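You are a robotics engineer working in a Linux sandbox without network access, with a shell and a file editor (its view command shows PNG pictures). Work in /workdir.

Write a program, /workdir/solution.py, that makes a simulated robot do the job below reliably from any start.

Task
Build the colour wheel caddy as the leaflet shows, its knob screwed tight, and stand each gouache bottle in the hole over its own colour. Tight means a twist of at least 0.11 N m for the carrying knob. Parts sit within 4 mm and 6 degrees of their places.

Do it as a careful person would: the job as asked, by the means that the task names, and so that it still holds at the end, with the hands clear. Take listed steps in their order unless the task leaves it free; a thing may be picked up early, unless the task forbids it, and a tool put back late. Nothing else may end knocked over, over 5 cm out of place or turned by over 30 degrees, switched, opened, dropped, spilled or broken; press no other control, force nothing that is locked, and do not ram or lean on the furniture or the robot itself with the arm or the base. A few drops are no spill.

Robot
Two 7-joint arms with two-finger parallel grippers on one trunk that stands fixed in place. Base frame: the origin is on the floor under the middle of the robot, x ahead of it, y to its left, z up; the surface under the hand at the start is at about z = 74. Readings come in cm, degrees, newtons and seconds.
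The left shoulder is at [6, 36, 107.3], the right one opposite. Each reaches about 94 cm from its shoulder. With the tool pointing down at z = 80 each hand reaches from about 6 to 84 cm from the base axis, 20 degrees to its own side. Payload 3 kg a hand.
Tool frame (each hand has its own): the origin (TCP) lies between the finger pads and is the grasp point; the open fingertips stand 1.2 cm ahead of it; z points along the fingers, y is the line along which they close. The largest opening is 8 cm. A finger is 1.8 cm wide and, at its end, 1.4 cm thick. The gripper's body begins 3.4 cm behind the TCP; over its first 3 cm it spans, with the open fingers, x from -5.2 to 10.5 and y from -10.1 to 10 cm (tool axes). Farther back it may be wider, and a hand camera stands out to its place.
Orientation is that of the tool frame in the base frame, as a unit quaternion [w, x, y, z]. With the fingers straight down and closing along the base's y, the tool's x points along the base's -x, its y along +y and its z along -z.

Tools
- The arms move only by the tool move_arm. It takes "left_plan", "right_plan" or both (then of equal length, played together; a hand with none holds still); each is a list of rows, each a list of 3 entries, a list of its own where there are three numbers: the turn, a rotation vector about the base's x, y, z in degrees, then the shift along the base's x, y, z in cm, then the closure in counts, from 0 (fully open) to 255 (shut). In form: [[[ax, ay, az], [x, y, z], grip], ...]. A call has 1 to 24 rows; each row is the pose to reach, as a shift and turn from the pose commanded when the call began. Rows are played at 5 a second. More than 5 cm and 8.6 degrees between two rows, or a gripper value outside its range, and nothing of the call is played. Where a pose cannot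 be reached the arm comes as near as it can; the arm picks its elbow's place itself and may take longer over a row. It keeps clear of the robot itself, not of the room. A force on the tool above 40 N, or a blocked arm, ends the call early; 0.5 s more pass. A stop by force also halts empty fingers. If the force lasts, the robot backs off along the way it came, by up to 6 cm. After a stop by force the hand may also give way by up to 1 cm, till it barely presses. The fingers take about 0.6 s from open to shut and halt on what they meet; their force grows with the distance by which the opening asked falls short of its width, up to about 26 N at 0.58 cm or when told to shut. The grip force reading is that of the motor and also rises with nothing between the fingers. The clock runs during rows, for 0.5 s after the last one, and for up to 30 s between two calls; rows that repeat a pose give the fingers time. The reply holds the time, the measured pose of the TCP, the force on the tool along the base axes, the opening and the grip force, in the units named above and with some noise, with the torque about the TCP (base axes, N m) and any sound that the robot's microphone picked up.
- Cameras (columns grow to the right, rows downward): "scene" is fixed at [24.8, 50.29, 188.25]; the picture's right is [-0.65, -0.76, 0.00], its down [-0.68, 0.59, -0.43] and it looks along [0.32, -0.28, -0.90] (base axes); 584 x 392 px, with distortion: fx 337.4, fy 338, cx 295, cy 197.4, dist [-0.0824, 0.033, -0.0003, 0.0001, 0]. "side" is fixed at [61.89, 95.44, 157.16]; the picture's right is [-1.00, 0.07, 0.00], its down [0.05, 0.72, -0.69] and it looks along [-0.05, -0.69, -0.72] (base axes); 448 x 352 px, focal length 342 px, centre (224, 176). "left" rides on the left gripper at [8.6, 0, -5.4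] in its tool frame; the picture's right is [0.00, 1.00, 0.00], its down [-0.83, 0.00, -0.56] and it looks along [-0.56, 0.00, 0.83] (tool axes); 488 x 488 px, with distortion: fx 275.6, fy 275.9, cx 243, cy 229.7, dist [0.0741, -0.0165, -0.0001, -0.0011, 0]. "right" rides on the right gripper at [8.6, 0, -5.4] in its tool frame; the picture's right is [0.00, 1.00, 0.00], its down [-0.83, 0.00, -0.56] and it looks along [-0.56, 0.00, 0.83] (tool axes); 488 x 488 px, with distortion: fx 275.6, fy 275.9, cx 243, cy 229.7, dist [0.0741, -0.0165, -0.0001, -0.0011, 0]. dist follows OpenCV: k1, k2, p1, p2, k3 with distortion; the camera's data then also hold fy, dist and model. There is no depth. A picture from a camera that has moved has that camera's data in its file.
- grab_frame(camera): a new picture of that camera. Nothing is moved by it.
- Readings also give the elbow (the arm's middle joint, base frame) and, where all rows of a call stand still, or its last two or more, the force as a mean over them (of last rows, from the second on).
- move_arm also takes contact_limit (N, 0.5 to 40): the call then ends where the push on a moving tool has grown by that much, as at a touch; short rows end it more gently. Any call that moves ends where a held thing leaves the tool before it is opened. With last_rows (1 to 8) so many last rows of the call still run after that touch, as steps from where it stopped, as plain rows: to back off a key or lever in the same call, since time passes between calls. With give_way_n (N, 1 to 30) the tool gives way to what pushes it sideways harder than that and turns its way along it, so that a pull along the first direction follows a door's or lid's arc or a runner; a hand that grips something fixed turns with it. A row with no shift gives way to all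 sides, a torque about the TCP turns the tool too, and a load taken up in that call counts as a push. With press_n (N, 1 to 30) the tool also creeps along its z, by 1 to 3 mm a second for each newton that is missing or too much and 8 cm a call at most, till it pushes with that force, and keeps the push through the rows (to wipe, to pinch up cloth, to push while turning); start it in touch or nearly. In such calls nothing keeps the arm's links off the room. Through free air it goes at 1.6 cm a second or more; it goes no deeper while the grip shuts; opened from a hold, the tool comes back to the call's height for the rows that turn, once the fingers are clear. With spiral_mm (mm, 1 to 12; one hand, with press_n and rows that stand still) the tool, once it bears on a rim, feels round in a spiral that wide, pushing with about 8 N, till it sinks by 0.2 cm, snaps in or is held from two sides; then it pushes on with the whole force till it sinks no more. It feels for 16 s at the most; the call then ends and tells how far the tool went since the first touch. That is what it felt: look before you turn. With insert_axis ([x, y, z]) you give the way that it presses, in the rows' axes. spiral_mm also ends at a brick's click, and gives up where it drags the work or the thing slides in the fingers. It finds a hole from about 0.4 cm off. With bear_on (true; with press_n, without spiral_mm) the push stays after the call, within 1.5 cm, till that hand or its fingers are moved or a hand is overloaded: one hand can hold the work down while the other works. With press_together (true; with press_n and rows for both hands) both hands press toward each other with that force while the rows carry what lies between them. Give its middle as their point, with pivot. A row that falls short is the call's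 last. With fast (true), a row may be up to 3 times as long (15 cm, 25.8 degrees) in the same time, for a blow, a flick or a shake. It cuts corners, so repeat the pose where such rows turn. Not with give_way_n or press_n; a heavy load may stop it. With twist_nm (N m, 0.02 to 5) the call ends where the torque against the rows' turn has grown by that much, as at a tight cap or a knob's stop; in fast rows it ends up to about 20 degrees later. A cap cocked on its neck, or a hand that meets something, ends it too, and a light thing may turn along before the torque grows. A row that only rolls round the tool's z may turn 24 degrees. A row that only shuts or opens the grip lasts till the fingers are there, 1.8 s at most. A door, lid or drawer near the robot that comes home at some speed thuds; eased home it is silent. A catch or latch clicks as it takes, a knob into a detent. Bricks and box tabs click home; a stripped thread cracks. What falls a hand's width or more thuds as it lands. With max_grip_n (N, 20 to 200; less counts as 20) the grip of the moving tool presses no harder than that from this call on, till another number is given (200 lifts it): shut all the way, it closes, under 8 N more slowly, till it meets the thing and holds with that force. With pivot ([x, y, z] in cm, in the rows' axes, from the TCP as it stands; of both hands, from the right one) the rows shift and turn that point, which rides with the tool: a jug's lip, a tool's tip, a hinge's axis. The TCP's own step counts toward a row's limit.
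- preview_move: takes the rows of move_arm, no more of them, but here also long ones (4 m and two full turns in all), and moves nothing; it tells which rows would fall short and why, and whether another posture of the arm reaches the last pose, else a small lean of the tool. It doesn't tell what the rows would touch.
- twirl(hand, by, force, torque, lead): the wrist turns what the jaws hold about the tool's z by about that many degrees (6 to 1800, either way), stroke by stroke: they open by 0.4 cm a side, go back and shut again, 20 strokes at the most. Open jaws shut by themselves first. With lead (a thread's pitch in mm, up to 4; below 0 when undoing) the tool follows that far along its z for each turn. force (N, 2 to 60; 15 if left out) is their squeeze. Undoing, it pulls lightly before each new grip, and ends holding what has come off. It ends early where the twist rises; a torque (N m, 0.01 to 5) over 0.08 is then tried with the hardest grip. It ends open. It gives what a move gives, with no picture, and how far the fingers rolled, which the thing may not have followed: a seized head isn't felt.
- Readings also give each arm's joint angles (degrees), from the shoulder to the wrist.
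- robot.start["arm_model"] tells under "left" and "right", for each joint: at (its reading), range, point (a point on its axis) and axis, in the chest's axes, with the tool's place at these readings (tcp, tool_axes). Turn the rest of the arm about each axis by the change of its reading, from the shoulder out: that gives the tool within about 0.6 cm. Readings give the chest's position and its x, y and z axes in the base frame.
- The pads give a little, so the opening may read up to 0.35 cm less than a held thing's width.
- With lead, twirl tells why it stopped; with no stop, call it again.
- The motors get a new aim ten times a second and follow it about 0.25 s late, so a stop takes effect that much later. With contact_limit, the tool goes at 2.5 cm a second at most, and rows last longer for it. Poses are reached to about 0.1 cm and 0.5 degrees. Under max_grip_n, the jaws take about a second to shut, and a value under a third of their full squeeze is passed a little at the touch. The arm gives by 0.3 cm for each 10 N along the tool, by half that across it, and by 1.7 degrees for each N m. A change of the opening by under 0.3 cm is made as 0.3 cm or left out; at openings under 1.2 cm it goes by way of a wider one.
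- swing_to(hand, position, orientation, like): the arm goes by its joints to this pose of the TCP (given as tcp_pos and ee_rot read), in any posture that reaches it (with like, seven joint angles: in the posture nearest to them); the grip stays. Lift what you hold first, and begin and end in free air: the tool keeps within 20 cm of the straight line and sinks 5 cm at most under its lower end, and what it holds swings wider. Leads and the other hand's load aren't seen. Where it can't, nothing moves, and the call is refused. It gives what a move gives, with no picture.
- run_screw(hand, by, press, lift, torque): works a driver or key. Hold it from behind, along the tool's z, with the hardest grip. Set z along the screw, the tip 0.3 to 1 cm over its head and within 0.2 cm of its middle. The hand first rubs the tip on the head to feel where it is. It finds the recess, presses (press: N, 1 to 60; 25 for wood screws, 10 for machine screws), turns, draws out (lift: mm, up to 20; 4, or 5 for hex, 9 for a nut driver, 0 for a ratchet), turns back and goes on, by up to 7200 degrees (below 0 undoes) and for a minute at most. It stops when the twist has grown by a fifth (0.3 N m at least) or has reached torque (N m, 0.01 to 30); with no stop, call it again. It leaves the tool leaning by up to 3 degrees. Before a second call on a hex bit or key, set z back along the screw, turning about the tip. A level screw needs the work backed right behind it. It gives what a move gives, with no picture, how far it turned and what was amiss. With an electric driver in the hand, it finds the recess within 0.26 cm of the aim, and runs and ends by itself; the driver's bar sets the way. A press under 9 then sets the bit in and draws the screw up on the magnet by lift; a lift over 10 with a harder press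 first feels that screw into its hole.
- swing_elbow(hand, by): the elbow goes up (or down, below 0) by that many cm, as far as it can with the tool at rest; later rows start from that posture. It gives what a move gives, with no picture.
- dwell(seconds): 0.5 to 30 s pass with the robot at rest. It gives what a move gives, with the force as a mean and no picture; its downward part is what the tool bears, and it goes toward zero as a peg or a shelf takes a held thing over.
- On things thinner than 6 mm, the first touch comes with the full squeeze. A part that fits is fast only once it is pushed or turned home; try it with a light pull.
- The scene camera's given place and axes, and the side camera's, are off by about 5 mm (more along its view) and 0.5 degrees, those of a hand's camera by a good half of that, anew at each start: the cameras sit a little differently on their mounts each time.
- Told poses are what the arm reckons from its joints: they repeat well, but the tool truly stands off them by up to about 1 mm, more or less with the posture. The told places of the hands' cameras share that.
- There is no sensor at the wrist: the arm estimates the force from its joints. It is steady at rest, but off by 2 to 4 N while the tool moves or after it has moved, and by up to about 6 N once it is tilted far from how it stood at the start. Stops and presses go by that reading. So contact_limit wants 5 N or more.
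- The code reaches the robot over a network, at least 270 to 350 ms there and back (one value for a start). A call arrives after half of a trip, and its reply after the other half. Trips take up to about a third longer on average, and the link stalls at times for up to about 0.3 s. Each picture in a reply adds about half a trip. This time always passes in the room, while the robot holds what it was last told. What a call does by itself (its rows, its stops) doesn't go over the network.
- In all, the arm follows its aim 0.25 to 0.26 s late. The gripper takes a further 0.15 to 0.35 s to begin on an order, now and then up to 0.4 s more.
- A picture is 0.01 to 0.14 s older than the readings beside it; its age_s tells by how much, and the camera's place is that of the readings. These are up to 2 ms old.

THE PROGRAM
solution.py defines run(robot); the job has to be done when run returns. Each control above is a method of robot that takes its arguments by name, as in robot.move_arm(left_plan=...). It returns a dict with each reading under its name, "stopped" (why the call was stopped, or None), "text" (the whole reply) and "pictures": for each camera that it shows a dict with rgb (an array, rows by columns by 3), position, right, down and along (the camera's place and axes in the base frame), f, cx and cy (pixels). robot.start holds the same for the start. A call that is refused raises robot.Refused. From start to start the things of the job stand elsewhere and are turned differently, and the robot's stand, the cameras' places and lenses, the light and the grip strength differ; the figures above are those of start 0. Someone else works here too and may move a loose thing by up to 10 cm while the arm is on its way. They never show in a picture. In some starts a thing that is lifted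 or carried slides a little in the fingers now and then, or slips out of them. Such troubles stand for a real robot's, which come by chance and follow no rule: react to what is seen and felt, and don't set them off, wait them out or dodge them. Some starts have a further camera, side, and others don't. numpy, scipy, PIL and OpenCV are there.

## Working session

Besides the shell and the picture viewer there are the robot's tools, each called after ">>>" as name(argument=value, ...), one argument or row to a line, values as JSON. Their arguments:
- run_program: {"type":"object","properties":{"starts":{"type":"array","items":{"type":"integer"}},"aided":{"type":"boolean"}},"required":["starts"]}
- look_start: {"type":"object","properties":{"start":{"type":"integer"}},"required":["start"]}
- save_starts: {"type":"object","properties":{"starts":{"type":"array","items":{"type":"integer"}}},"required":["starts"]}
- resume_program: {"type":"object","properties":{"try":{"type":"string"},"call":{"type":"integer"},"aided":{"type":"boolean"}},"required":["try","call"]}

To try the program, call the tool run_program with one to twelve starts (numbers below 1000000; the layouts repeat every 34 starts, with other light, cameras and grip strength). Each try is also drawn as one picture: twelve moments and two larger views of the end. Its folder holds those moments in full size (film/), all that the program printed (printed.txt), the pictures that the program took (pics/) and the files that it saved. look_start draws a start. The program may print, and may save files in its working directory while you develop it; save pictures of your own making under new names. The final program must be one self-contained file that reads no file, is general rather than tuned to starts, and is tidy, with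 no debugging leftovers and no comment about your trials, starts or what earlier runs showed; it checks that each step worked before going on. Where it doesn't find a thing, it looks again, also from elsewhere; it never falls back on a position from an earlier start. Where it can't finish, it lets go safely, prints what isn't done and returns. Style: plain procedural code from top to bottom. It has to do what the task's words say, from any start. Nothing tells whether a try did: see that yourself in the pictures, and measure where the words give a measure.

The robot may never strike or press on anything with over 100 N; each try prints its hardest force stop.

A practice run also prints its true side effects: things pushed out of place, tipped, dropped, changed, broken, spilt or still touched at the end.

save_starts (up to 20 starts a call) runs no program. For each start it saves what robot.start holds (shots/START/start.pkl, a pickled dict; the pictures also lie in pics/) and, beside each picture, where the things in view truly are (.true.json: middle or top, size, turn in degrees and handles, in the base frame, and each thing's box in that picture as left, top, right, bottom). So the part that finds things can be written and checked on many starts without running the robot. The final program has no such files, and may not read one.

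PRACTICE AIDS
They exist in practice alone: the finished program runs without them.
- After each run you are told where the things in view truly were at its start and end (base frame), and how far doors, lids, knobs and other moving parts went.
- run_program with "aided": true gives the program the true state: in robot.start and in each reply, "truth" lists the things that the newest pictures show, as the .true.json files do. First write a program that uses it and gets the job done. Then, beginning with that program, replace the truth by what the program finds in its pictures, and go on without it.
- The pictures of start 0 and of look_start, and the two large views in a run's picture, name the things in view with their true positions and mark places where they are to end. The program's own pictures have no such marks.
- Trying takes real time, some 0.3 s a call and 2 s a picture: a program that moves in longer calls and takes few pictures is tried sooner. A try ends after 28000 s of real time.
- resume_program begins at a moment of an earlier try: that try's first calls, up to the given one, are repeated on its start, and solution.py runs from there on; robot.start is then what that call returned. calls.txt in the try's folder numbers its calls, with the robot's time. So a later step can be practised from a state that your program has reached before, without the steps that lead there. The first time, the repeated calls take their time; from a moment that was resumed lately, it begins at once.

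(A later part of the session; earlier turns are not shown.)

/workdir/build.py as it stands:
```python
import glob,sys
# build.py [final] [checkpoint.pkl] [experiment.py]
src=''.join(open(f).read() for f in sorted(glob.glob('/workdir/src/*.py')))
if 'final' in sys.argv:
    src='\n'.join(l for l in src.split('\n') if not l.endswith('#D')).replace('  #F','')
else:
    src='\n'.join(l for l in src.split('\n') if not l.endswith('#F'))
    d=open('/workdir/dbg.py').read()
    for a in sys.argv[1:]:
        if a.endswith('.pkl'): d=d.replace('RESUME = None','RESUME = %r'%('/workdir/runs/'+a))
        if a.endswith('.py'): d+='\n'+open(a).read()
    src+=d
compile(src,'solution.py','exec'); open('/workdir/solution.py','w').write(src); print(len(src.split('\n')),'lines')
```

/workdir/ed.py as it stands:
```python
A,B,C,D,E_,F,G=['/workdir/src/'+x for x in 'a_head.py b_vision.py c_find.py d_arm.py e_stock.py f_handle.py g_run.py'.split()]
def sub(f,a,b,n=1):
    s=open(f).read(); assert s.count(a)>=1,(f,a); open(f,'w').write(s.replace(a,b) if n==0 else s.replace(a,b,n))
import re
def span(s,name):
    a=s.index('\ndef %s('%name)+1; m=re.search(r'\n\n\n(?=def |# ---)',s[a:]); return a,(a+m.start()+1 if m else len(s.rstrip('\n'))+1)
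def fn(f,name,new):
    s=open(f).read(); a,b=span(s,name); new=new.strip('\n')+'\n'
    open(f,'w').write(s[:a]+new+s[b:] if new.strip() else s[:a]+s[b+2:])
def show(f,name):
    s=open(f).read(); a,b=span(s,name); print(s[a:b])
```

```bash
cd /workdir && sed -n 1,330p src/f_handle.py
```

```text
# ---------------------------------------------------------------- choosing a grip

def is_upright(thing):
    return tilt(thing) < 28


def grip_width(kind, height):
    radius = [r for a, b, r in STACK[kind] if a <= height][-1]
    return 2 * radius * state["scale"]


def grips(thing):
    """Ways to hold a thing, as (height on its axis, lean of the tool, how far the TCP stays back, slack)."""
    kind = thing["kind"]
    if kind == "plate":
        return [(1.25 + abs(lean) / 70, lean, 0, 1.6) for lean in (0, 8, -8, 15, -15)]
    if kind == "knob" and is_upright(thing):
        return [(KNOB_GRIP, 0, 0, slack) for slack in (1.8, 0.9)]
    if is_upright(thing):
        heights = {"pillar": (4.2, 4.5), "bottle": (9.0, 9.55)}[kind]
        leans = (0, 10, -10, 20, -20, 30, -30, 42, -42) + (52, -52, 62, -62) * (kind == "bottle")
        return [(h, lean, 0, slack) for h in heights for lean in leans for slack in (1.8, 0.9)]
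    if kind == "pillar":
        return [(h, side * lean, polar(1, lean) @ [0.9, 1.08, 0] + 0.22 - 0.75 * state["scale"], slack)
                for h in (2.8, 4.1, 4.6) for side in (1, -1) for slack in (2.0, 0.9) for lean in (44, 48, 55, 65, 69, 75, 90)]
    heights = (2.4, 5.1) if kind == "knob" else (1.3, 2.6) if thing.get("covered") else (1.3, 2.6, 5.9, 8.8)
    return [(h, side * lean, back, slack) for h in heights for side in (1, -1) for lean in (40, 52, 68, 75, 90, 105, 120, 132, 160)
            for back, slack in ((0.1, 2.0), (0.1, 0.9), (0.48, 2.0), (0.48, 0.9), (0.48, SNUG), (0.66, SNUG))]


def holds_on(thing):
    """Pairs of a grip and a spin about the thing's axis."""
    spins = np.arange(0, 360, 15) if abs(tilt(thing) - 90) > 20 else np.add.outer([0, 180], [0, 7, -7, 13, -13, 20, -20, 30, -30]).ravel()
    return [(grip, spin) for grip in grips(thing) for spin in spins]


def tool_poses(thing, holds):
    height, lean, back, _ = np.array([grip for grip, _ in holds], float).T
    spin, none = np.array([spin for _, spin in holds], float), np.zeros(len(holds))
    R = turn(np.c_[none, none, spin]) @ turn(np.c_[none, lean, none]) @ TOOL_DOWN
    P = state["scale"] * height[:, None] * UP - back[:, None] * unit(flat(R[:, :, 2]))
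    return thing["c"] + P @ thing["R"].T, thing["R"] @ R


def hold_costs(hand, thing, holds, things, rise=0):
    P, R = tool_poses(thing, holds)
    widths = np.array([grip_width(thing["kind"], grip[0]) + grip[3] for grip, _ in holds])
    cost = np.full(len(holds), np.inf)
    sensible = (R[:, 2, 2] < -0.2) & (np.abs(R[:, 2, 1]) < 0.55)
    for width in np.unique(widths[sensible]):
        k = sensible & (widths == width)
        cost[k] = pose_costs(hand, P[k], R[k], width, things, rise)
    for place, axes in thing.get("tried", ()):
        cost += 4 * np.exp(-(norm(P - middle(thing) - place) / 2) ** 2 - ((R - axes) ** 2).sum((1, 2)) / 0.2)
    blind = on_grid(state["cloth"], placed(P, R, np.outer([0.5, 0.8, 1.1], CAMERA_AT))).max(1) > state["desk"] + 1.5
    return cost + 6 * np.abs(R[:, 2, 1]) + (2 if is_upright(thing) else 6) * blind


def levelled(thing):
    """The same lying thing with its own y level."""
    axis = thing["R"][:, 2]
    if thing["kind"] == "plate" or abs(axis[2]) > 0.99:
        return thing
    return dict(thing, R=turn([0, 0, heading(axis)]) @ turn([0, tilt(thing), 0]))


def end_for_end(thing):
    return dict(thing, c=point_on(thing, [0, 0, length(thing["kind"])]), R=thing["R"] @ turn([0, 180, 0]))


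def grip_cost(kind, grip, upright):
    height, lean, back, slack = grip
    off_middle = abs(height - 0.55 * length(kind)) * abs(np.sin(np.radians(lean)))
    slant = 0.02 * abs(lean) if upright else 0.01 * abs(abs(lean) - 90)
    shallow = 0.5 * back + 3 * (back > 0.6 and kind != "pillar") + 0.5 * (height > length(kind) - 0.5)
    return 0.25 * off_middle + slant + shallow + 0.8 * (slack < 1) + 0.8 * (slack == SNUG)


def choose_grip(thing, goals, ignored, limit):
    """The best hand and hold that can both take a thing and bring it to one of the goals, or None."""
    rest = others(thing, *ignored)
    strays = solids_of([t for t in rest if "slot" not in t and t["kind"] != "base"])
    goals = [goal for goal in goals if solid_distance(rim_points(goal), strays).min() > 0]
    period = 90 if thing["kind"] == "plate" else 15
    holds, best = holds_on(thing), None
    senses = [thing, end_for_end(thing)] if thing["kind"] == "pillar" and not is_upright(thing) else [thing]
    for hand, sense in [(h, levelled(s)) for h in HANDS for s in senses]:
        if norm(flat(thing["c"] - shoulder(hand))) > 100:
            continue
        taking = hold_costs(hand, sense, holds, rest, 8) + [grip_cost(thing["kind"], grip, is_upright(thing)) for grip, _ in holds]
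        options = {}
        for k in np.argsort(taking)[:np.isfinite(taking).sum()]:
            options.setdefault((holds[k][0][:3], holds[k][1] % period if period == 90 else 0), k)
        for goal in goals if options else []:
            leaving = [((*grip, RELEASE_SLACK), spin + more) for grip, spin in options for more in range(0, 360, period)]
            placing = hold_costs(hand, goal, leaving, rest, 14 if "slot" in goal else 8).reshape(len(options), -1).min(1)
            total = taking[list(options.values())] + placing + 0.4 * (norm(pose(hand)[0] - park_place(hand)) < 2)
            if total.min() < (best["cost"] if best else limit):
                best = dict(cost=total.min(), hand=hand, hold=holds[list(options.values())[total.argmin()]], sense=sense, goal=goal)
    return best


def free_spots(thing):
    """Level places near the robot where a hand can set a thing down and take it again."""
    wider = 5.5 * (thing["kind"] == "plate")
    points = np.array([[x, y, 0.0] for x in np.arange(38, 57 + 3 * wider, 2) for y in np.arange(-30, 31 + 4 * wider, 2)])
    around = points[:, None] + np.r_[polar(6 + 0.8 * wider, np.arange(12) * 30.0), [[0, 0, 0]]]
    points[:, 2] = ground(points)
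    level = (desk_floor(around) == points[:, 2:]).all(1) & (holder_distance(points) > 3 + 1.4 * wider)
    level &= on_grid(state["cloth"], around).max(1) < state["desk"] + 0.5
    room = np.min([cylinder_distance(points + UP, *solid[:4]) for solid in solids_of(others(thing))], axis=0) - wider
    merit = np.where(level, np.minimum(room, 12.5) - 0.08 * norm(points[:, :2] - [46, 0]), -9)
    merit[norm(flat(points - middle(thing))) < 3] -= 3
    spots = []
    for k in np.argsort(-merit):
        if len(spots) < 3 and room[k] > 5.5 and merit[k] > 0 and all(norm(points[k] - s) > 9 for s in spots):
            spots.append(points[k])
    return spots


def stood_at(kind, spot):
    return make(kind, spot - state["scale"] * STACK[kind][0][0] * UP)


def laid_at(kind, spot, yaw, dip=0):
    """A thing that lies at a spot or, with its top end dipped, is about to."""
    thing = lying(kind, spot, yaw, 9 * (kind == "knob") - dip)
    return dict(thing, c=thing["c"] + (spot[2] - rim_points(thing)[:, 2].min()) * UP)


def plan_for(thing, ignored=(), slots=(), limit=np.inf):
    """The next move for a thing: into one of the slots if it can go there, else to stand or lie in the open."""
    kind, moves, upright = thing["kind"], thing.get("moves", 0), is_upright(thing)
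    plans = [choose_grip(thing, [seat(slot) for slot in slots], ignored, limit)] if slots and (upright or kind in ("plate", "pillar")) else []

    def cheapest():
        return min((p for p in plans if p), key=lambda p: p["cost"], default=None)

    def consider(goals, detour):
        if not cheapest() or cheapest()["cost"] > detour + 1.5:
            plan = choose_grip(thing, goals, ignored, limit)
            plans.append(plan and dict(plan, cost=plan["cost"] + detour))

    spots = free_spots(thing) if moves < 6 else []
    consider([stood_at(kind, spot) for spot in spots], 4 + 4 * moves * upright)
    if kind != "plate" and not upright:
        consider([laid_at(kind, spot, yaw, 25 * (tilt(thing) > 135)) for spot in spots[:1] for yaw in (0, 180)], 8 + 4 * moves)
    return cheapest()


# ---------------------------------------------------------------- taking and carrying

def check_surroundings(thing, views):
    """Follow the loose things next to one that is about to be taken."""
    for other in list(state["loose"]):
        old = middle(other)
        if other is not thing and not other.get("faint") and norm(old - middle(thing)) < 20 and in_sight(other, views):
            if not follow(other, views) or norm(middle(other) - old) > 1:
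                other["faint"], state["doubt"] = True, old
                raise RuntimeError(f"a {other['kind']} nearby may have moved")


def take(thing, plan):
    hand, hold = plan["hand"], plan["hold"]
    thing.update(c=plan["sense"]["c"], R=plan["sense"]["R"])
    width = grip_width(thing["kind"], hold[0][0])
    by_cloth = on_grid(state["cloth"], point_on(thing, hold[0][0] * UP) + polar(4.5, np.arange(12) * 30.0)).max() > state["desk"] + 0.1
    wide = width + (SNUG if by_cloth and not is_upright(thing) else hold[0][3])
    points, room = hand_points(wide)

    def aim(above=0.0):
        P, R = (a[0] for a in tool_poses(thing, [hold]))
        tips, way = P + points[room < 0.2] @ R.T, UP - R[2, 1] * R[:, 1]
        return P + (above + max((support(tips) + 0.2 - tips[:, 2]).max(), 0)) * way / way[2], R

    def sight(slack):
        views.append(look(hand))
        gone = refine(thing, views[-1:], others(thing), slack)["score"] < 0.4 * thing["score"] * (len(views) > 1)
        there = not gone and follow(thing, views, slack) or len(views) > 1 and thing.get("covered")
        if not there or norm(aim()[0] - planned) > 1.2:
            raise RuntimeError(f"the {thing['kind']} is not where it was")

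    (planned, R), views = aim(), []
    thing["tried"] = [*thing.get("tried", ()), (planned - middle(thing), R)]
    over = max(rim_points(thing)[:, 2].max() + 2.2 - planned[2], 2.5)
    make_way_for(hand)
    widen(hand)
    travel(hand, aim(over)[0] + 6 * UP, R)
    sight(0.8)
    check_surroundings(thing, views)
    state["grip"][hand] = int(255 * (1 - wide / 8))
    free_move(hand, *aim(over), 1.6)
    sight(0.4)
    stopped = move(hand, *aim(), step=0.6, ease=2, contact_limit=9)
    if pose(hand)[0][2] - aim()[0][2] > 0.45:
        move(hand, *aim(over))
        raise RuntimeError(f"the fingers met something by the {thing['kind']} ({stopped})")
    views.append(look(hand))
    again = refine(thing, views, others(thing), 0.25)
    note("at grip", middle(again) - middle(thing), "%.2f" % again["score"], truth_error(again), "tcp err", pose(hand)[0] - aim()[0])  #D
    thing.update(laid_flat(again if again["score"] > 0.35 else thing))
    shut(hand)
    if not -0.45 < opening(hand) - width < 0.35:
        set_opening(hand, max(wide, opening(hand) + RELEASE_SLACK))
        move(hand, *aim(over))
        raise RuntimeError(f"the grip on the {thing['kind']} missed")
    held = in_tool(thing, views[-1]["P"], views[-1]["R"])
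    square = turn_onto(held["R"][:, 2], held["R"][:, 2] * [1, 0, 1])
    gripped = point_on(held, hold[0][0] * UP)
    state["held"] = dict(held, c=gripped * [1, 0, 1] + square @ (held["c"] - gripped), R=square @ held["R"], width=opening(hand),
                         hand=hand, tried=[], asides=0, home=make(thing["kind"], thing["c"], thing["R"]))
    forget(thing)
    view = look(hand)
    state["as seen"] = fit_in_hand(fit_in_hand(state["held"], view), view), view


def lift(hand):
    """Raise what was taken; a lying bottle is first drawn out from under the cloth."""
    P, R = pose(hand)
    thing = in_room(state["held"], P, R)
    under = on_grid(state["cloth"], point_on(thing, np.arange(3, 11)[:, None] * UP)).max() > state["desk"] + 1.5
    if thing["kind"] == "bottle" and not is_upright(thing) and under:
        points = np.r_[hand_points(opening(hand))[0], rim_points(state["held"])]
        ways = [P + 1.2 * UP + np.linspace(0, 1, 9)[:, None] * (rise * UP - far * unit(flat(thing["R"][:, 2])))
                for far, rise in ((8, 1), (8, 4), (6, 1), (6, 4), (4, 1), (4, 4), (2, 3))]
        for way in ways:
            if solid_distance(placed(way, np.tile(R, (9, 1, 1)), points), solids_of([t for t in all_things() if tilt(t) < 60])).min() > 0.6:
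                free_move(hand, way[0], R, 0.6)
                free_move(hand, way[-1], R, 1)
                break
    free_move(hand, pose(hand)[0] + 2 * UP, R, 1)
    free_move(hand, pose(hand)[0] + 4 * UP, R, 2)


def fit_in_hand(seed, view, slack=1.0, reaches=(8, 5, 3, 2, 2)):
    return fit(seed, [dict(view, P=np.zeros(3), R=np.eye(3))], slack * np.array([0.25, 0.15, 0.25]), slack * np.array([1, 3, 1]), reaches)


def sameness(thing, view, old_view):
    """How alike two pictures are within the outline of a thing in the hand, up to 1."""
    mask = np.zeros(view["image"].shape[:2], np.uint8)
    for a, b, r in STACK[thing["kind"]][thing["kind"] == "plate":]:
        rims = point_on(thing, np.concatenate([circle([0, 0, z], r, 16)[0] for z in (a, b)]))
        cv2.fillConvexPoly(mask, cv2.convexHull(project(view, view["P"] + rims @ view["R"].T).astype(np.int32)), 1)
    mask = cv2.erode(mask * (open_part(view) > 0), np.ones((9, 9))) > 0
    shades = [np.log(10 + v["image"]) for v in (view, old_view)]
    new, old = ((cv2.GaussianBlur(s, (0, 0), 1.2) - cv2.GaussianBlur(s, (0, 0), 2.4))[mask].ravel() for s in shades)
    return new @ old / (norm(new) * norm(old) + 1e-9)


def skin(thing, view):
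    """The colours of points all over a thing in the hand, and which of them show."""
    stack, thing = STACK[thing["kind"]][thing["kind"] == "plate":], in_room(thing, view["P"], view["R"])
    rings = [(z, r) for a, b, r in stack for z in np.arange(a + 0.1, b, 0.2)]
    rings += [(z, share * r) for a, b, r in stack for z in (a, b) for share in (0.3, 0.5, 0.7, 0.85)]
    local = np.concatenate([circle([0, 0, z], r, 24)[0] for z, r in rings])
    points, eye = point_on(thing, local), (camera(view)[0] - thing["c"]) @ thing["R"] / state["scale"]
    return np.log(10 + sample(view["image"], project(view, points))), faces(thing["kind"], local, eye) & sees(view, points)


def skin_match(old, new):
    """At about how many points two skins show the same colour."""
    change = (new[0] - old[0])[new[1] & old[1]]
    return np.exp(-4 * norm(change - np.median(change, axis=0)) ** 2).sum() if len(change) else 0.0


def check_hold(hand):
    """Take a picture, and follow the held thing if it has slid in the fingers since the last one."""
    held, (before, old_view), view = state["held"], state["as seen"], look(hand)

    def change(found):
        return norm(rim_points(found) - rim_points(before)).max()

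    def gain(found):
        return fit_in_hand(found, view, 0.01, [2])["score"] - fit_in_hand(found, old_view, 0.01, [2])["score"]

    def match(found):
        return skin_match(skin(before, old_view), skin(found, view))

    def better(found, slides, sides, swings):
        axis = before["R"][:, 2]
        fits = [fit_in_hand(dict(before, c=R @ (before["c"] + slide * axis + side * np.cross(axis, [0, 1, 0])), R=R @ before["R"]), view)
                for slide in slides for side in sides for R in turn(np.outer(swings, [0, 1, 0]))]
        fits = [fit_in_hand(t, view) for t in fits if t["score"] > 0.9 * found["score"] and gain(t) > enough]
        fits = [t for t in fits if t["score"] > max(1.12 * found["score"], 0.5) and match(t) > 0.8 * match(found)]
        return max(fits, key=lambda t: t["score"] * match(t), default=found)

    note("hold", held["kind"], "same %.2f" % sameness(before, view, old_view), truth_error(in_room(held, view["P"], view["R"])))  #D
    if sameness(before, view, old_view) > 0.65:
        state["as seen"] = before, view
        return view
    enough = max(0.6 + 2 * gain(before), 0.1)
    found = better(fit_in_hand(fit_in_hand(before, view), view), np.arange(-2.4, 2.5, 0.4), [0], [0])
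    if change(found) > 0.35 or found["score"] < 0.8 * before["score"]:
        found = better(found, np.arange(-2.1, 2.2, 0.7), [0, -0.5, 0.5], [0, -8, 8, -18, 18, -30, 30, -44, 44, -58, 58])
    note("hold", held["kind"], "SLID" * int(gain(found) > enough), "%.2f" % change(found), middle(found) - middle(before), "turn", turn_vector(found["R"] @ before["R"].T), "score %.2f/%.2f gain %.2f/%.2f" % (found["score"], before["score"], gain(found), gain(before)), truth_error(in_room(held, view["P"], view["R"])))  #D
    if gain(found) > enough:
        dump("hold", (view, held, before, found, old_view))  #D
        spin = found["R"] @ before["R"].T
        state["held"], state["as seen"] = dict(held, c=found["c"] + spin @ (held["c"] - before["c"]), R=spin @ held["R"]), (found, view)
    return view


def tool_for(hand, goal, R):
    """The tool pose nearest to the axes R that brings the held thing to a goal."""
    held = state["held"]
    R = turn_onto(R @ held["R"][:, 2], goal["R"][:, 2]) @ R
    if held["kind"] == "plate":
        R = turn([0, 0, wrap(heading(goal["R"][:, 0]) - heading(R @ held["R"][:, 0]), 90)]) @ R
    P = goal["c"] - R @ held["c"]
    if not np.isfinite(pose_costs(hand, P[None] + 0.3 * UP, R[None], opening(hand), all_things(), leeway=0.3)[0]):
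        raise RuntimeError(f"the {goal['kind']} has shifted too far in the fingers")
    return P, R


def release_costs(hand, goal):
    """The costs, places and axes of the tool poses that bring the held thing to a goal."""
    held = state["held"]
    R = np.array([goal["R"] @ turn([0, 0, spin]) @ held["R"].T for spin in range(0, 360, 90 if held["kind"] == "plate" else 5)])
    P = goal["c"] - R @ held["c"]
    cost = pose_costs(hand, P + 0.1 * UP, R, held["width"] + RELEASE_SLACK - 0.1, all_things(), 14 if "slot" in goal else 8)
    return cost + 6 * np.abs(R[:, 2, 1]), P, R


def choose_release(hand, goal):
    cost, P, R = release_costs(hand, goal)
    if not np.isfinite(cost.min()):
        raise RuntimeError(f"no way to set the {goal['kind']} down as it is held")
    note("release cost %.2f" % cost.min())  #D
```

```bash
cd /workdir && sed -n 331,700p src/f_handle.py
```

```text
    return P[cost.argmin()], R[cost.argmin()]


def let_go(hand, rise):
    state["held"] = None
    set_opening(hand, opening(hand) + 0.1 + RELEASE_SLACK)
    free_move(hand, pose(hand)[0] + 2.5 * UP, None, 0.9)
    free_move(hand, pose(hand)[0] + (rise - 2.5) * UP)


def press_down(hand, P, R):
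    """Lower the tool toward a pose and a little past it, until what it holds bears on something."""
    for _ in range(5):
        before = pose(hand)[0][2]
        target = flat(P) + max(P[2] - 0.7, before - 2.6) * UP
        move(hand, target, R, 0.11, contact_limit=6)
        if before - pose(hand)[0][2] < 0.08:
            break
    return pose(hand)[0][2] - P[2]


def set_down(hand, goal):
    """Stand or lay the held thing on the desk."""
    P, R = choose_release(hand, goal)
    travel(hand, P + 5 * UP, R)
    for height in (3, 0.7):
        check_hold(hand)
        P, R = tool_for(hand, goal, R)
        move(hand, P + height * UP, R, 0.4, contact_limit=7)
    press_down(hand, P, R)
    note("touch down", pose(hand)[0] - P)  #D
    held = state["held"]
    thing = dict(held, c=goal["c"], R=goal["R"], moves=held.get("moves", 0) + 1, covered=False, faint=False, cramped=False, inspected=False)
    state["loose"].append(thing)
    let_go(hand, 7)
    follow(thing, [look(hand)], 0.8)


def rolling_poses(thing, way):
    """Tool poses that set the fingers' sides behind a lying thing, and how far under its top they reach."""
    centre = point_on(thing, {"pillar": 2.8, "bottle": 3.4, "knob": 3.6}[thing["kind"]] * UP)
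    behind, pitch, spin = (a.ravel() for a in np.meshgrid(np.arange(0, 3.3, 0.4), np.arange(-50, 51, 10), [0, 180]))
    R = np.array([tool_axes(heading(way) + s, p) for p, s in zip(pitch, spin)])
    P = centre - behind[:, None] * way + 6 * UP
    points, room = hand_points(ROLLING_WIDTH)
    for _ in range(70):
        tips = placed(P - 0.1 * UP, R, points[room < 0.2])
        P[:, 2] -= 0.1 * (np.minimum(solid_distance(tips, solids_of([thing])), tips[..., 2] - support(tips) - 0.3).min(1) > 0.1)
    return P, R, rim_points(thing)[:, 2].max() - tips[..., 2].min(1)


def rolling_plan(thing, ignored=()):
    """A way to roll a lying thing toward free room or toward the robot, or None."""
    if thing["kind"] == "plate" or not 60 < tilt(thing) < 120 or thing.get("rolls", 0) > 7:
        return None
    thing.update(levelled(thing))
    rest, best = others(thing, *ignored), dict(cost=np.inf)
    axis = point_on(thing, np.linspace(0, length(thing["kind"]), 5)[:, None] * UP)
    for way in (thing["R"][:, 1], -thing["R"][:, 1]):
        path = axis + np.arange(9)[:, None, None] * way
        gaps = np.minimum(solid_distance(path, solids_of(rest)), leaflet_distance(path)).min(1)
        steps = ground(path[:, :, None] + np.outer([-3.4, 3.4], way)).max((1, 2)) > ground(path).max(1)
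        reach = np.min([norm(flat(path[:, 2] - shoulder(h))) for h in HANDS], axis=0)
        cloth = np.maximum(on_grid(state["cloth"], path[:, :, None] + np.outer([-4.2, 4.2], way)) - state["desk"], 0).max(2).min(1)
        merit = 2 * np.minimum(gaps, 4.5) - np.maximum(reach - 80, 0) - 3 * steps - 0.5 * cloth ** 2 - 0.1 * np.arange(9)
        merit[np.minimum.accumulate(gaps) < min(gaps[0], 2) - 0.1] = -np.inf
        far = merit.argmax()
        P, R, bite = rolling_poses(thing, way)
        shifts = np.where(bite > 0.8, far + 0.3, min(2 * far, 4))[:, None] * way
        for hand in HANDS * bool(far):
            cost = sum(pose_costs(hand, P + k * shifts, R, ROLLING_WIDTH, rest, 5) for k in (0, 0.5, 1)) / 3 - 4 * np.minimum(bite, 1.6) - merit[far]
            cost[bite < -0.35] = np.inf
            if cost.min() < best["cost"]:
                best = dict(cost=cost.min(), hand=hand, P=P[cost.argmin()], R=R[cost.argmin()], shift=shifts[cost.argmin()], bite=bite[cost.argmin()])
    return best if np.isfinite(best["cost"]) else None


def roll_aside(thing, plan):
    note("PLAN roll aside", thing["kind"], thing.get("paint"), middle(thing), {k: v for k, v in plan.items() if k != "R"}, plan["R"][:, 2])  #D
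    hand, P, R, on_top = plan["hand"], plan["P"], plan["R"], plan["bite"] < 0.8
    make_way_for(hand)
    travel(hand, P + 4 * UP, R)
    set_opening(hand, ROLLING_WIDTH)
    move(hand, P + UP, R, 0.5, contact_limit=6)
    move(hand, P - 0.6 * on_top * UP, R, 0.1, contact_limit=6)
    if on_top:
        move(hand, pose(hand)[0] - 0.3 * UP, R, 0.1)
    move(hand, pose(hand)[0] + plan["shift"], R, 0.15, contact_limit=18)
    free_move(hand, pose(hand)[0] + 5 * UP, R, 1)
    thing.update(c=thing["c"] + flat(pose(hand)[0] - P) / (1 + on_top), inspected=False, rolls=thing.get("rolls", 0) + 1)
    return True


def put_aside(hand):
    """Get the held thing safely onto the desk, in a plainer way each time that fails."""
    held = state["held"]
    held["asides"] += 1
    spots = free_spots(in_room(held, *pose(hand)))
    on_desk = abs(held["home"]["c"][2] - state["desk"]) < 1.5
    goals = [held["home"]] * bool(tilt(held["home"]) < 5 and on_desk) + [stood_at(held["kind"], spot) for spot in spots]
    goals += [laid_at(held["kind"], spot, yaw) for spot in spots for yaw in (0, 180) if held["kind"] != "plate"]
    for goal in goals[held["asides"] - 1:] * (held["asides"] < 3):
        if np.isfinite(release_costs(hand, goal)[0].min()):
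            return set_down(hand, goal)
    P, R = pose(hand)
    for spot in spots[:held["asides"] < 4]:
        thing = in_room(held, P, R)
        travel(hand, P + spot - flat(middle(thing)) + (9 - rim_points(thing)[:, 2].min()) * UP, R)
    lower_and_let_go(hand)


def lower_and_let_go(hand):
    move(hand, flat(pose(hand)[0]) + state["desk"] * UP, step=0.4, contact_limit=6)
    let_go(hand, 7)


# ---------------------------------------------------------------- fitting the parts

def aim_for(hand, slot, R):
    """The tool pose that seats the held part, measured anew in one picture."""
    view = check_hold(hand)
    if not measure_caddy([view], [in_room(state["held"], view["P"], view["R"])]):
        raise RuntimeError("the caddy is not where it was")
    goal = seat(slot)
    if slot in HUE:
        hole = point_on(state["plate"], polar(BOTTLE_RING, 45 * list(HUE).index(slot)))
        goal["c"] = goal["c"] + 0.5 * flat(hole - goal["c"])
    return tool_for(hand, goal, R)


def feel_in(hand, P, R, depth, doubt):
    """Lower the held part to a tool pose; where it meets a rim, try the likeliest place that is still untried."""
    places = 0.1 * patch(-3, 3.1, -3, 3.1)
    odds = 1 / (1 + (norm(places) / doubt) ** 2) ** 2
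    target = P
    for _ in range(9):
        short = press_down(hand, target, R)
        note("feel", target - P, "at", pose(hand)[0] - P, "tool", flat(pose(hand)[0] - P) @ unit(np.c_[np.cross(R[:, 1], UP), R[:, 1]].T).T, state["reading"][hand + "_wrist_force"])  #D
        if short < depth:
            return True
        odds *= ramp(norm(places - flat(pose(hand)[0] - P)), 0.2 * doubt, 0.9 * doubt) + 0.05
        odds *= 0.4 + 0.6 * ramp(norm(places - flat(target - P)), 0, 0.08)
        target = P + places[odds.argmax()]
        for height in (0.6, 0.3):
            move(hand, target + (short + height) * UP, R, 0.3)
    return False


def roll(hand, angle, step, **options):
    """Turn the tool clockwise on the spot; tells how far it went."""
    count, before = int(np.ceil(abs(angle) / step)), heading(pose(hand)[1][:, 0])
    rows = [[[0, 0, -angle * k / count], [0, 0, 0], state["grip"][hand]] for k in range(1, count + 1)]
    stopped = rows and command("move_arm", **{hand + "_plan": rows}, **options)["stopped"]
    return (before - heading(pose(hand)[1][:, 0]) + 20) % 360 - 20 if stopped else angle


def wrist_room(hand, way):
    """How far the wrist can still turn clockwise (1) or back (-1), in whole facets of the knob."""
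    model = state["arms"][hand]
    way *= np.sign(np.dot(model["axis"][6], model["tool_axes"][2]))
    room = way * (model["range"][6][int(way > 0)] - state["reading"][hand + "_joint angles"][6])
    return np.clip(45 * ((room - 10) // 45), 0, 270)


def screw_stroke(hand):
    """Turn the gripped knob on, pressing so that the base cannot turn along; true once it is tight."""
    stroke = wrist_room(hand, 1)
    turned = roll(hand, stroke, 11.25, press_n=10, twist_nm=KNOB_TWIST)
    tight = bool(turned < stroke - 18 and roll(hand, 20, 2, press_n=14, twist_nm=KNOB_TWIST) < 16)
    note("stroke", stroke, turned, tight, brief("knob", "base"))  #D
    state["screwing"] = hand, heading(pose(hand)[1][:, 1]) - heading(state["base"]["R"][:, 1])
    return tight


def grip_knob(wind_back):
    """Take the knob on the caddy by the same facets as before; tells with which hand."""
    hand, width = state["screwing"][0], grip_width("knob", KNOB_GRIP)

    def grip_pose():
        yaw = heading(state["base"]["R"][:, 0]) + state["screwing"][1]
        now = heading(pose(hand)[1][:, 1]) - 90
        return point_on(seat("knob"), (KNOB_GRIP + 0.2) * UP), tool_axes(now + wrap(yaw - now, 45))

    make_way_for(hand)
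    if norm(flat(pose(hand)[0] - grip_pose()[0])) > 1:
        travel(hand, grip_pose()[0] + 6 * UP, tool_axes(heading(state["base"]["c"] - shoulder(hand))))
    set_opening(hand, width + 1.3)
    roll(hand, -wrist_room(hand, -1) * wind_back, 22.5)
    if not measure_caddy([look(hand)]):
        raise RuntimeError("the caddy is not where it was")
    P, R = grip_pose()
    for rise in (0.3, 0):
        free_move(hand, P + rise * UP, R, 1)
    shut(hand)
    if opening(hand) < width - 0.8:
        state["built"].remove("knob")
        let_go(hand, 6)
        raise RuntimeError("the knob is not on the caddy")
    return hand


def tighten():
    """Screw the knob down stroke by stroke."""
    for _ in range(12):
        hand = grip_knob(True)
        state["tight"] = screw_stroke(hand)
        if state["tight"]:
            break
    let_go(hand, 6)
    if not state["tight"]:
        raise RuntimeError("the knob is not tight yet")


def grip_rod(shift):
    """Take the base by the top of its rod, in a way that also serves after a shift; tells with which hand."""
    R = np.array([tool_axes(yaw, pitch) for yaw in range(0, 360, 15) for pitch in (0, 15, -15)])
    P = np.tile(point_on(state["base"], ROD_GRIP * UP), (len(R), 1))
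    costs = {h: pose_costs(h, P, R, 2.4, all_things(), 7) + pose_costs(h, P + shift, R, 2.4, state["loose"], 7) for h in HANDS}
    hand = min(HANDS, key=lambda h: costs[h].min())
    if not np.isfinite(costs[hand].min()):
        raise RuntimeError("there is no way to take the base")
    R = R[costs[hand].argmin()]
    make_way_for(hand)
    travel(hand, P[0] + 6 * UP, R)
    set_opening(hand, 2.4)
    if not measure_caddy([look(hand)]):
        raise RuntimeError("the caddy is not where it was")
    for rise in (1.5, 0):
        move(hand, point_on(state["base"], (ROD_GRIP + rise) * UP), R, 0.6, contact_limit=9)
    shut(hand)
    if opening(hand) < 0.25:
        let_go(hand, 6)
        raise RuntimeError("the grip on the base's rod missed")
    return hand


def easier_place():
    """The nearest free place on the board where a hand gets at all of the caddy's holes and at what lies cramped beside it."""
    here, radius = state["base"]["c"], 11.4 * state["scale"]
    places = here + 5 * patch(-2, 2.1, -2, 2.1)
    ways = here + np.linspace(0.2, 1, 5)[:, None, None] * (places - here) - UP
    solids = solids_of([t for t in state["loose"] if not t.get("cramped")])
    free = solid_distance(ways[:, :, None] + polar(radius, np.arange(36) * 10.0), solids).min((0, 2)) > 1.2
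    free &= (np.ptp(ground(places[:, None] + polar(radius, np.arange(8) * 45.0)), axis=1) == 0) & (holder_distance(places) > radius + 0.5)
    too_far = np.min([norm(flat(places - shoulder(h))) for h in HANDS], axis=0) - EASY_REACH
    faults = [too_far + 1, 16 - leaflet_distance(places)] + [15 - norm(flat(places - middle(t))) for t in state["loose"] if t.get("cramped")]
    cost = norm(places - here) + 3 * np.maximum(np.max(faults, axis=0), 0)
    return places[np.where(free | (norm(places - here) < 0.1), cost, np.inf).argmin()]


def carry_caddy(place):
    """Raise the caddy just off the board by its knob or rod, and set it down at a place nearby."""
    state["carries"] += 1
    hand = grip_knob(False) if state["tight"] else grip_rod(flat(place - state["base"]["c"]))
    state.setdefault("caddy home", state["base"]["c"])
    (P, R), shift = pose(hand), flat(place - state["base"]["c"])
    for target, step in ((P + 0.7 * UP, 0.25), (P + shift + 0.7 * UP, 0.6)):
        if move(hand, target, R, step):
            break
    move(hand, flat(pose(hand)[0]) + P[2] * UP, R, 0.15, contact_limit=20)
    state["base"] = dict(state["base"], c=state["base"]["c"] + flat(pose(hand)[0] - P))
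    note("carried", shift, pose(hand)[0] - P)  #D
    let_go(hand, 6)
    check_caddy()


def put_in(hand, slot):
    """Bring the held part over its place in the caddy, lower it home and let go while it bears there."""
    rim, depth = {"pillar": (PEG, 0.3), "plate": (length("base") - PILLAR_BODY, 0.3), "knob": (1.2, 0.85),
                  "bottle": (POCKET_DEPTH + PILLAR_BODY + PLATE_THICK, 0.3)}[kind_of(slot)]
    rim *= state["scale"]
    P, R = choose_release(hand, seat(slot))
    travel(hand, P + (rim + 4) * UP, R)
    for doubt in (0.1, 0.15):
        P, R = aim_for(hand, slot, R)
        for height in (2.2, 1.2):
            move(hand, P + (rim + height) * UP, R, 0.3 * height, contact_limit=8)
        P, R = aim_for(hand, slot, R)
        for height in (0.75, 0.4):
            move(hand, P + (rim + height) * UP, R, 0.25, contact_limit=8)
        if feel_in(hand, P, R, depth, doubt):
            break
        move(hand, flat(pose(hand)[0]) + (P[2] + rim + 3) * UP, R, 0.5)
    else:
        raise RuntimeError(f"the {kind_of(slot)} does not go in")
    if slot == "knob":
        screw_stroke(hand)
    state["built"].append(slot)
    let_go(hand, 6)
    views = [look(hand)]
    free_move(hand, pose(hand)[0] + 6 * UP)
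    views.append(look(hand))
    measure_caddy(views)
    if not check_seat(slot, views):
        raise RuntimeError(f"the {kind_of(slot)} does not sit in its place")
```

```bash
cd /workdir && python3 - <<'E'
from ed import *
sub(F,'''rolls=thing.get("rolls", 0) + 1)
    return True
''','''rolls=thing.get("rolls", 0) + 1)
''')
E
python3 build.py && df -h /workdir | tail -1 && du -sh runs
```

```text
2306 lines
/dev/vda        252G   12G   70G  15% /
9.9G	runs
```

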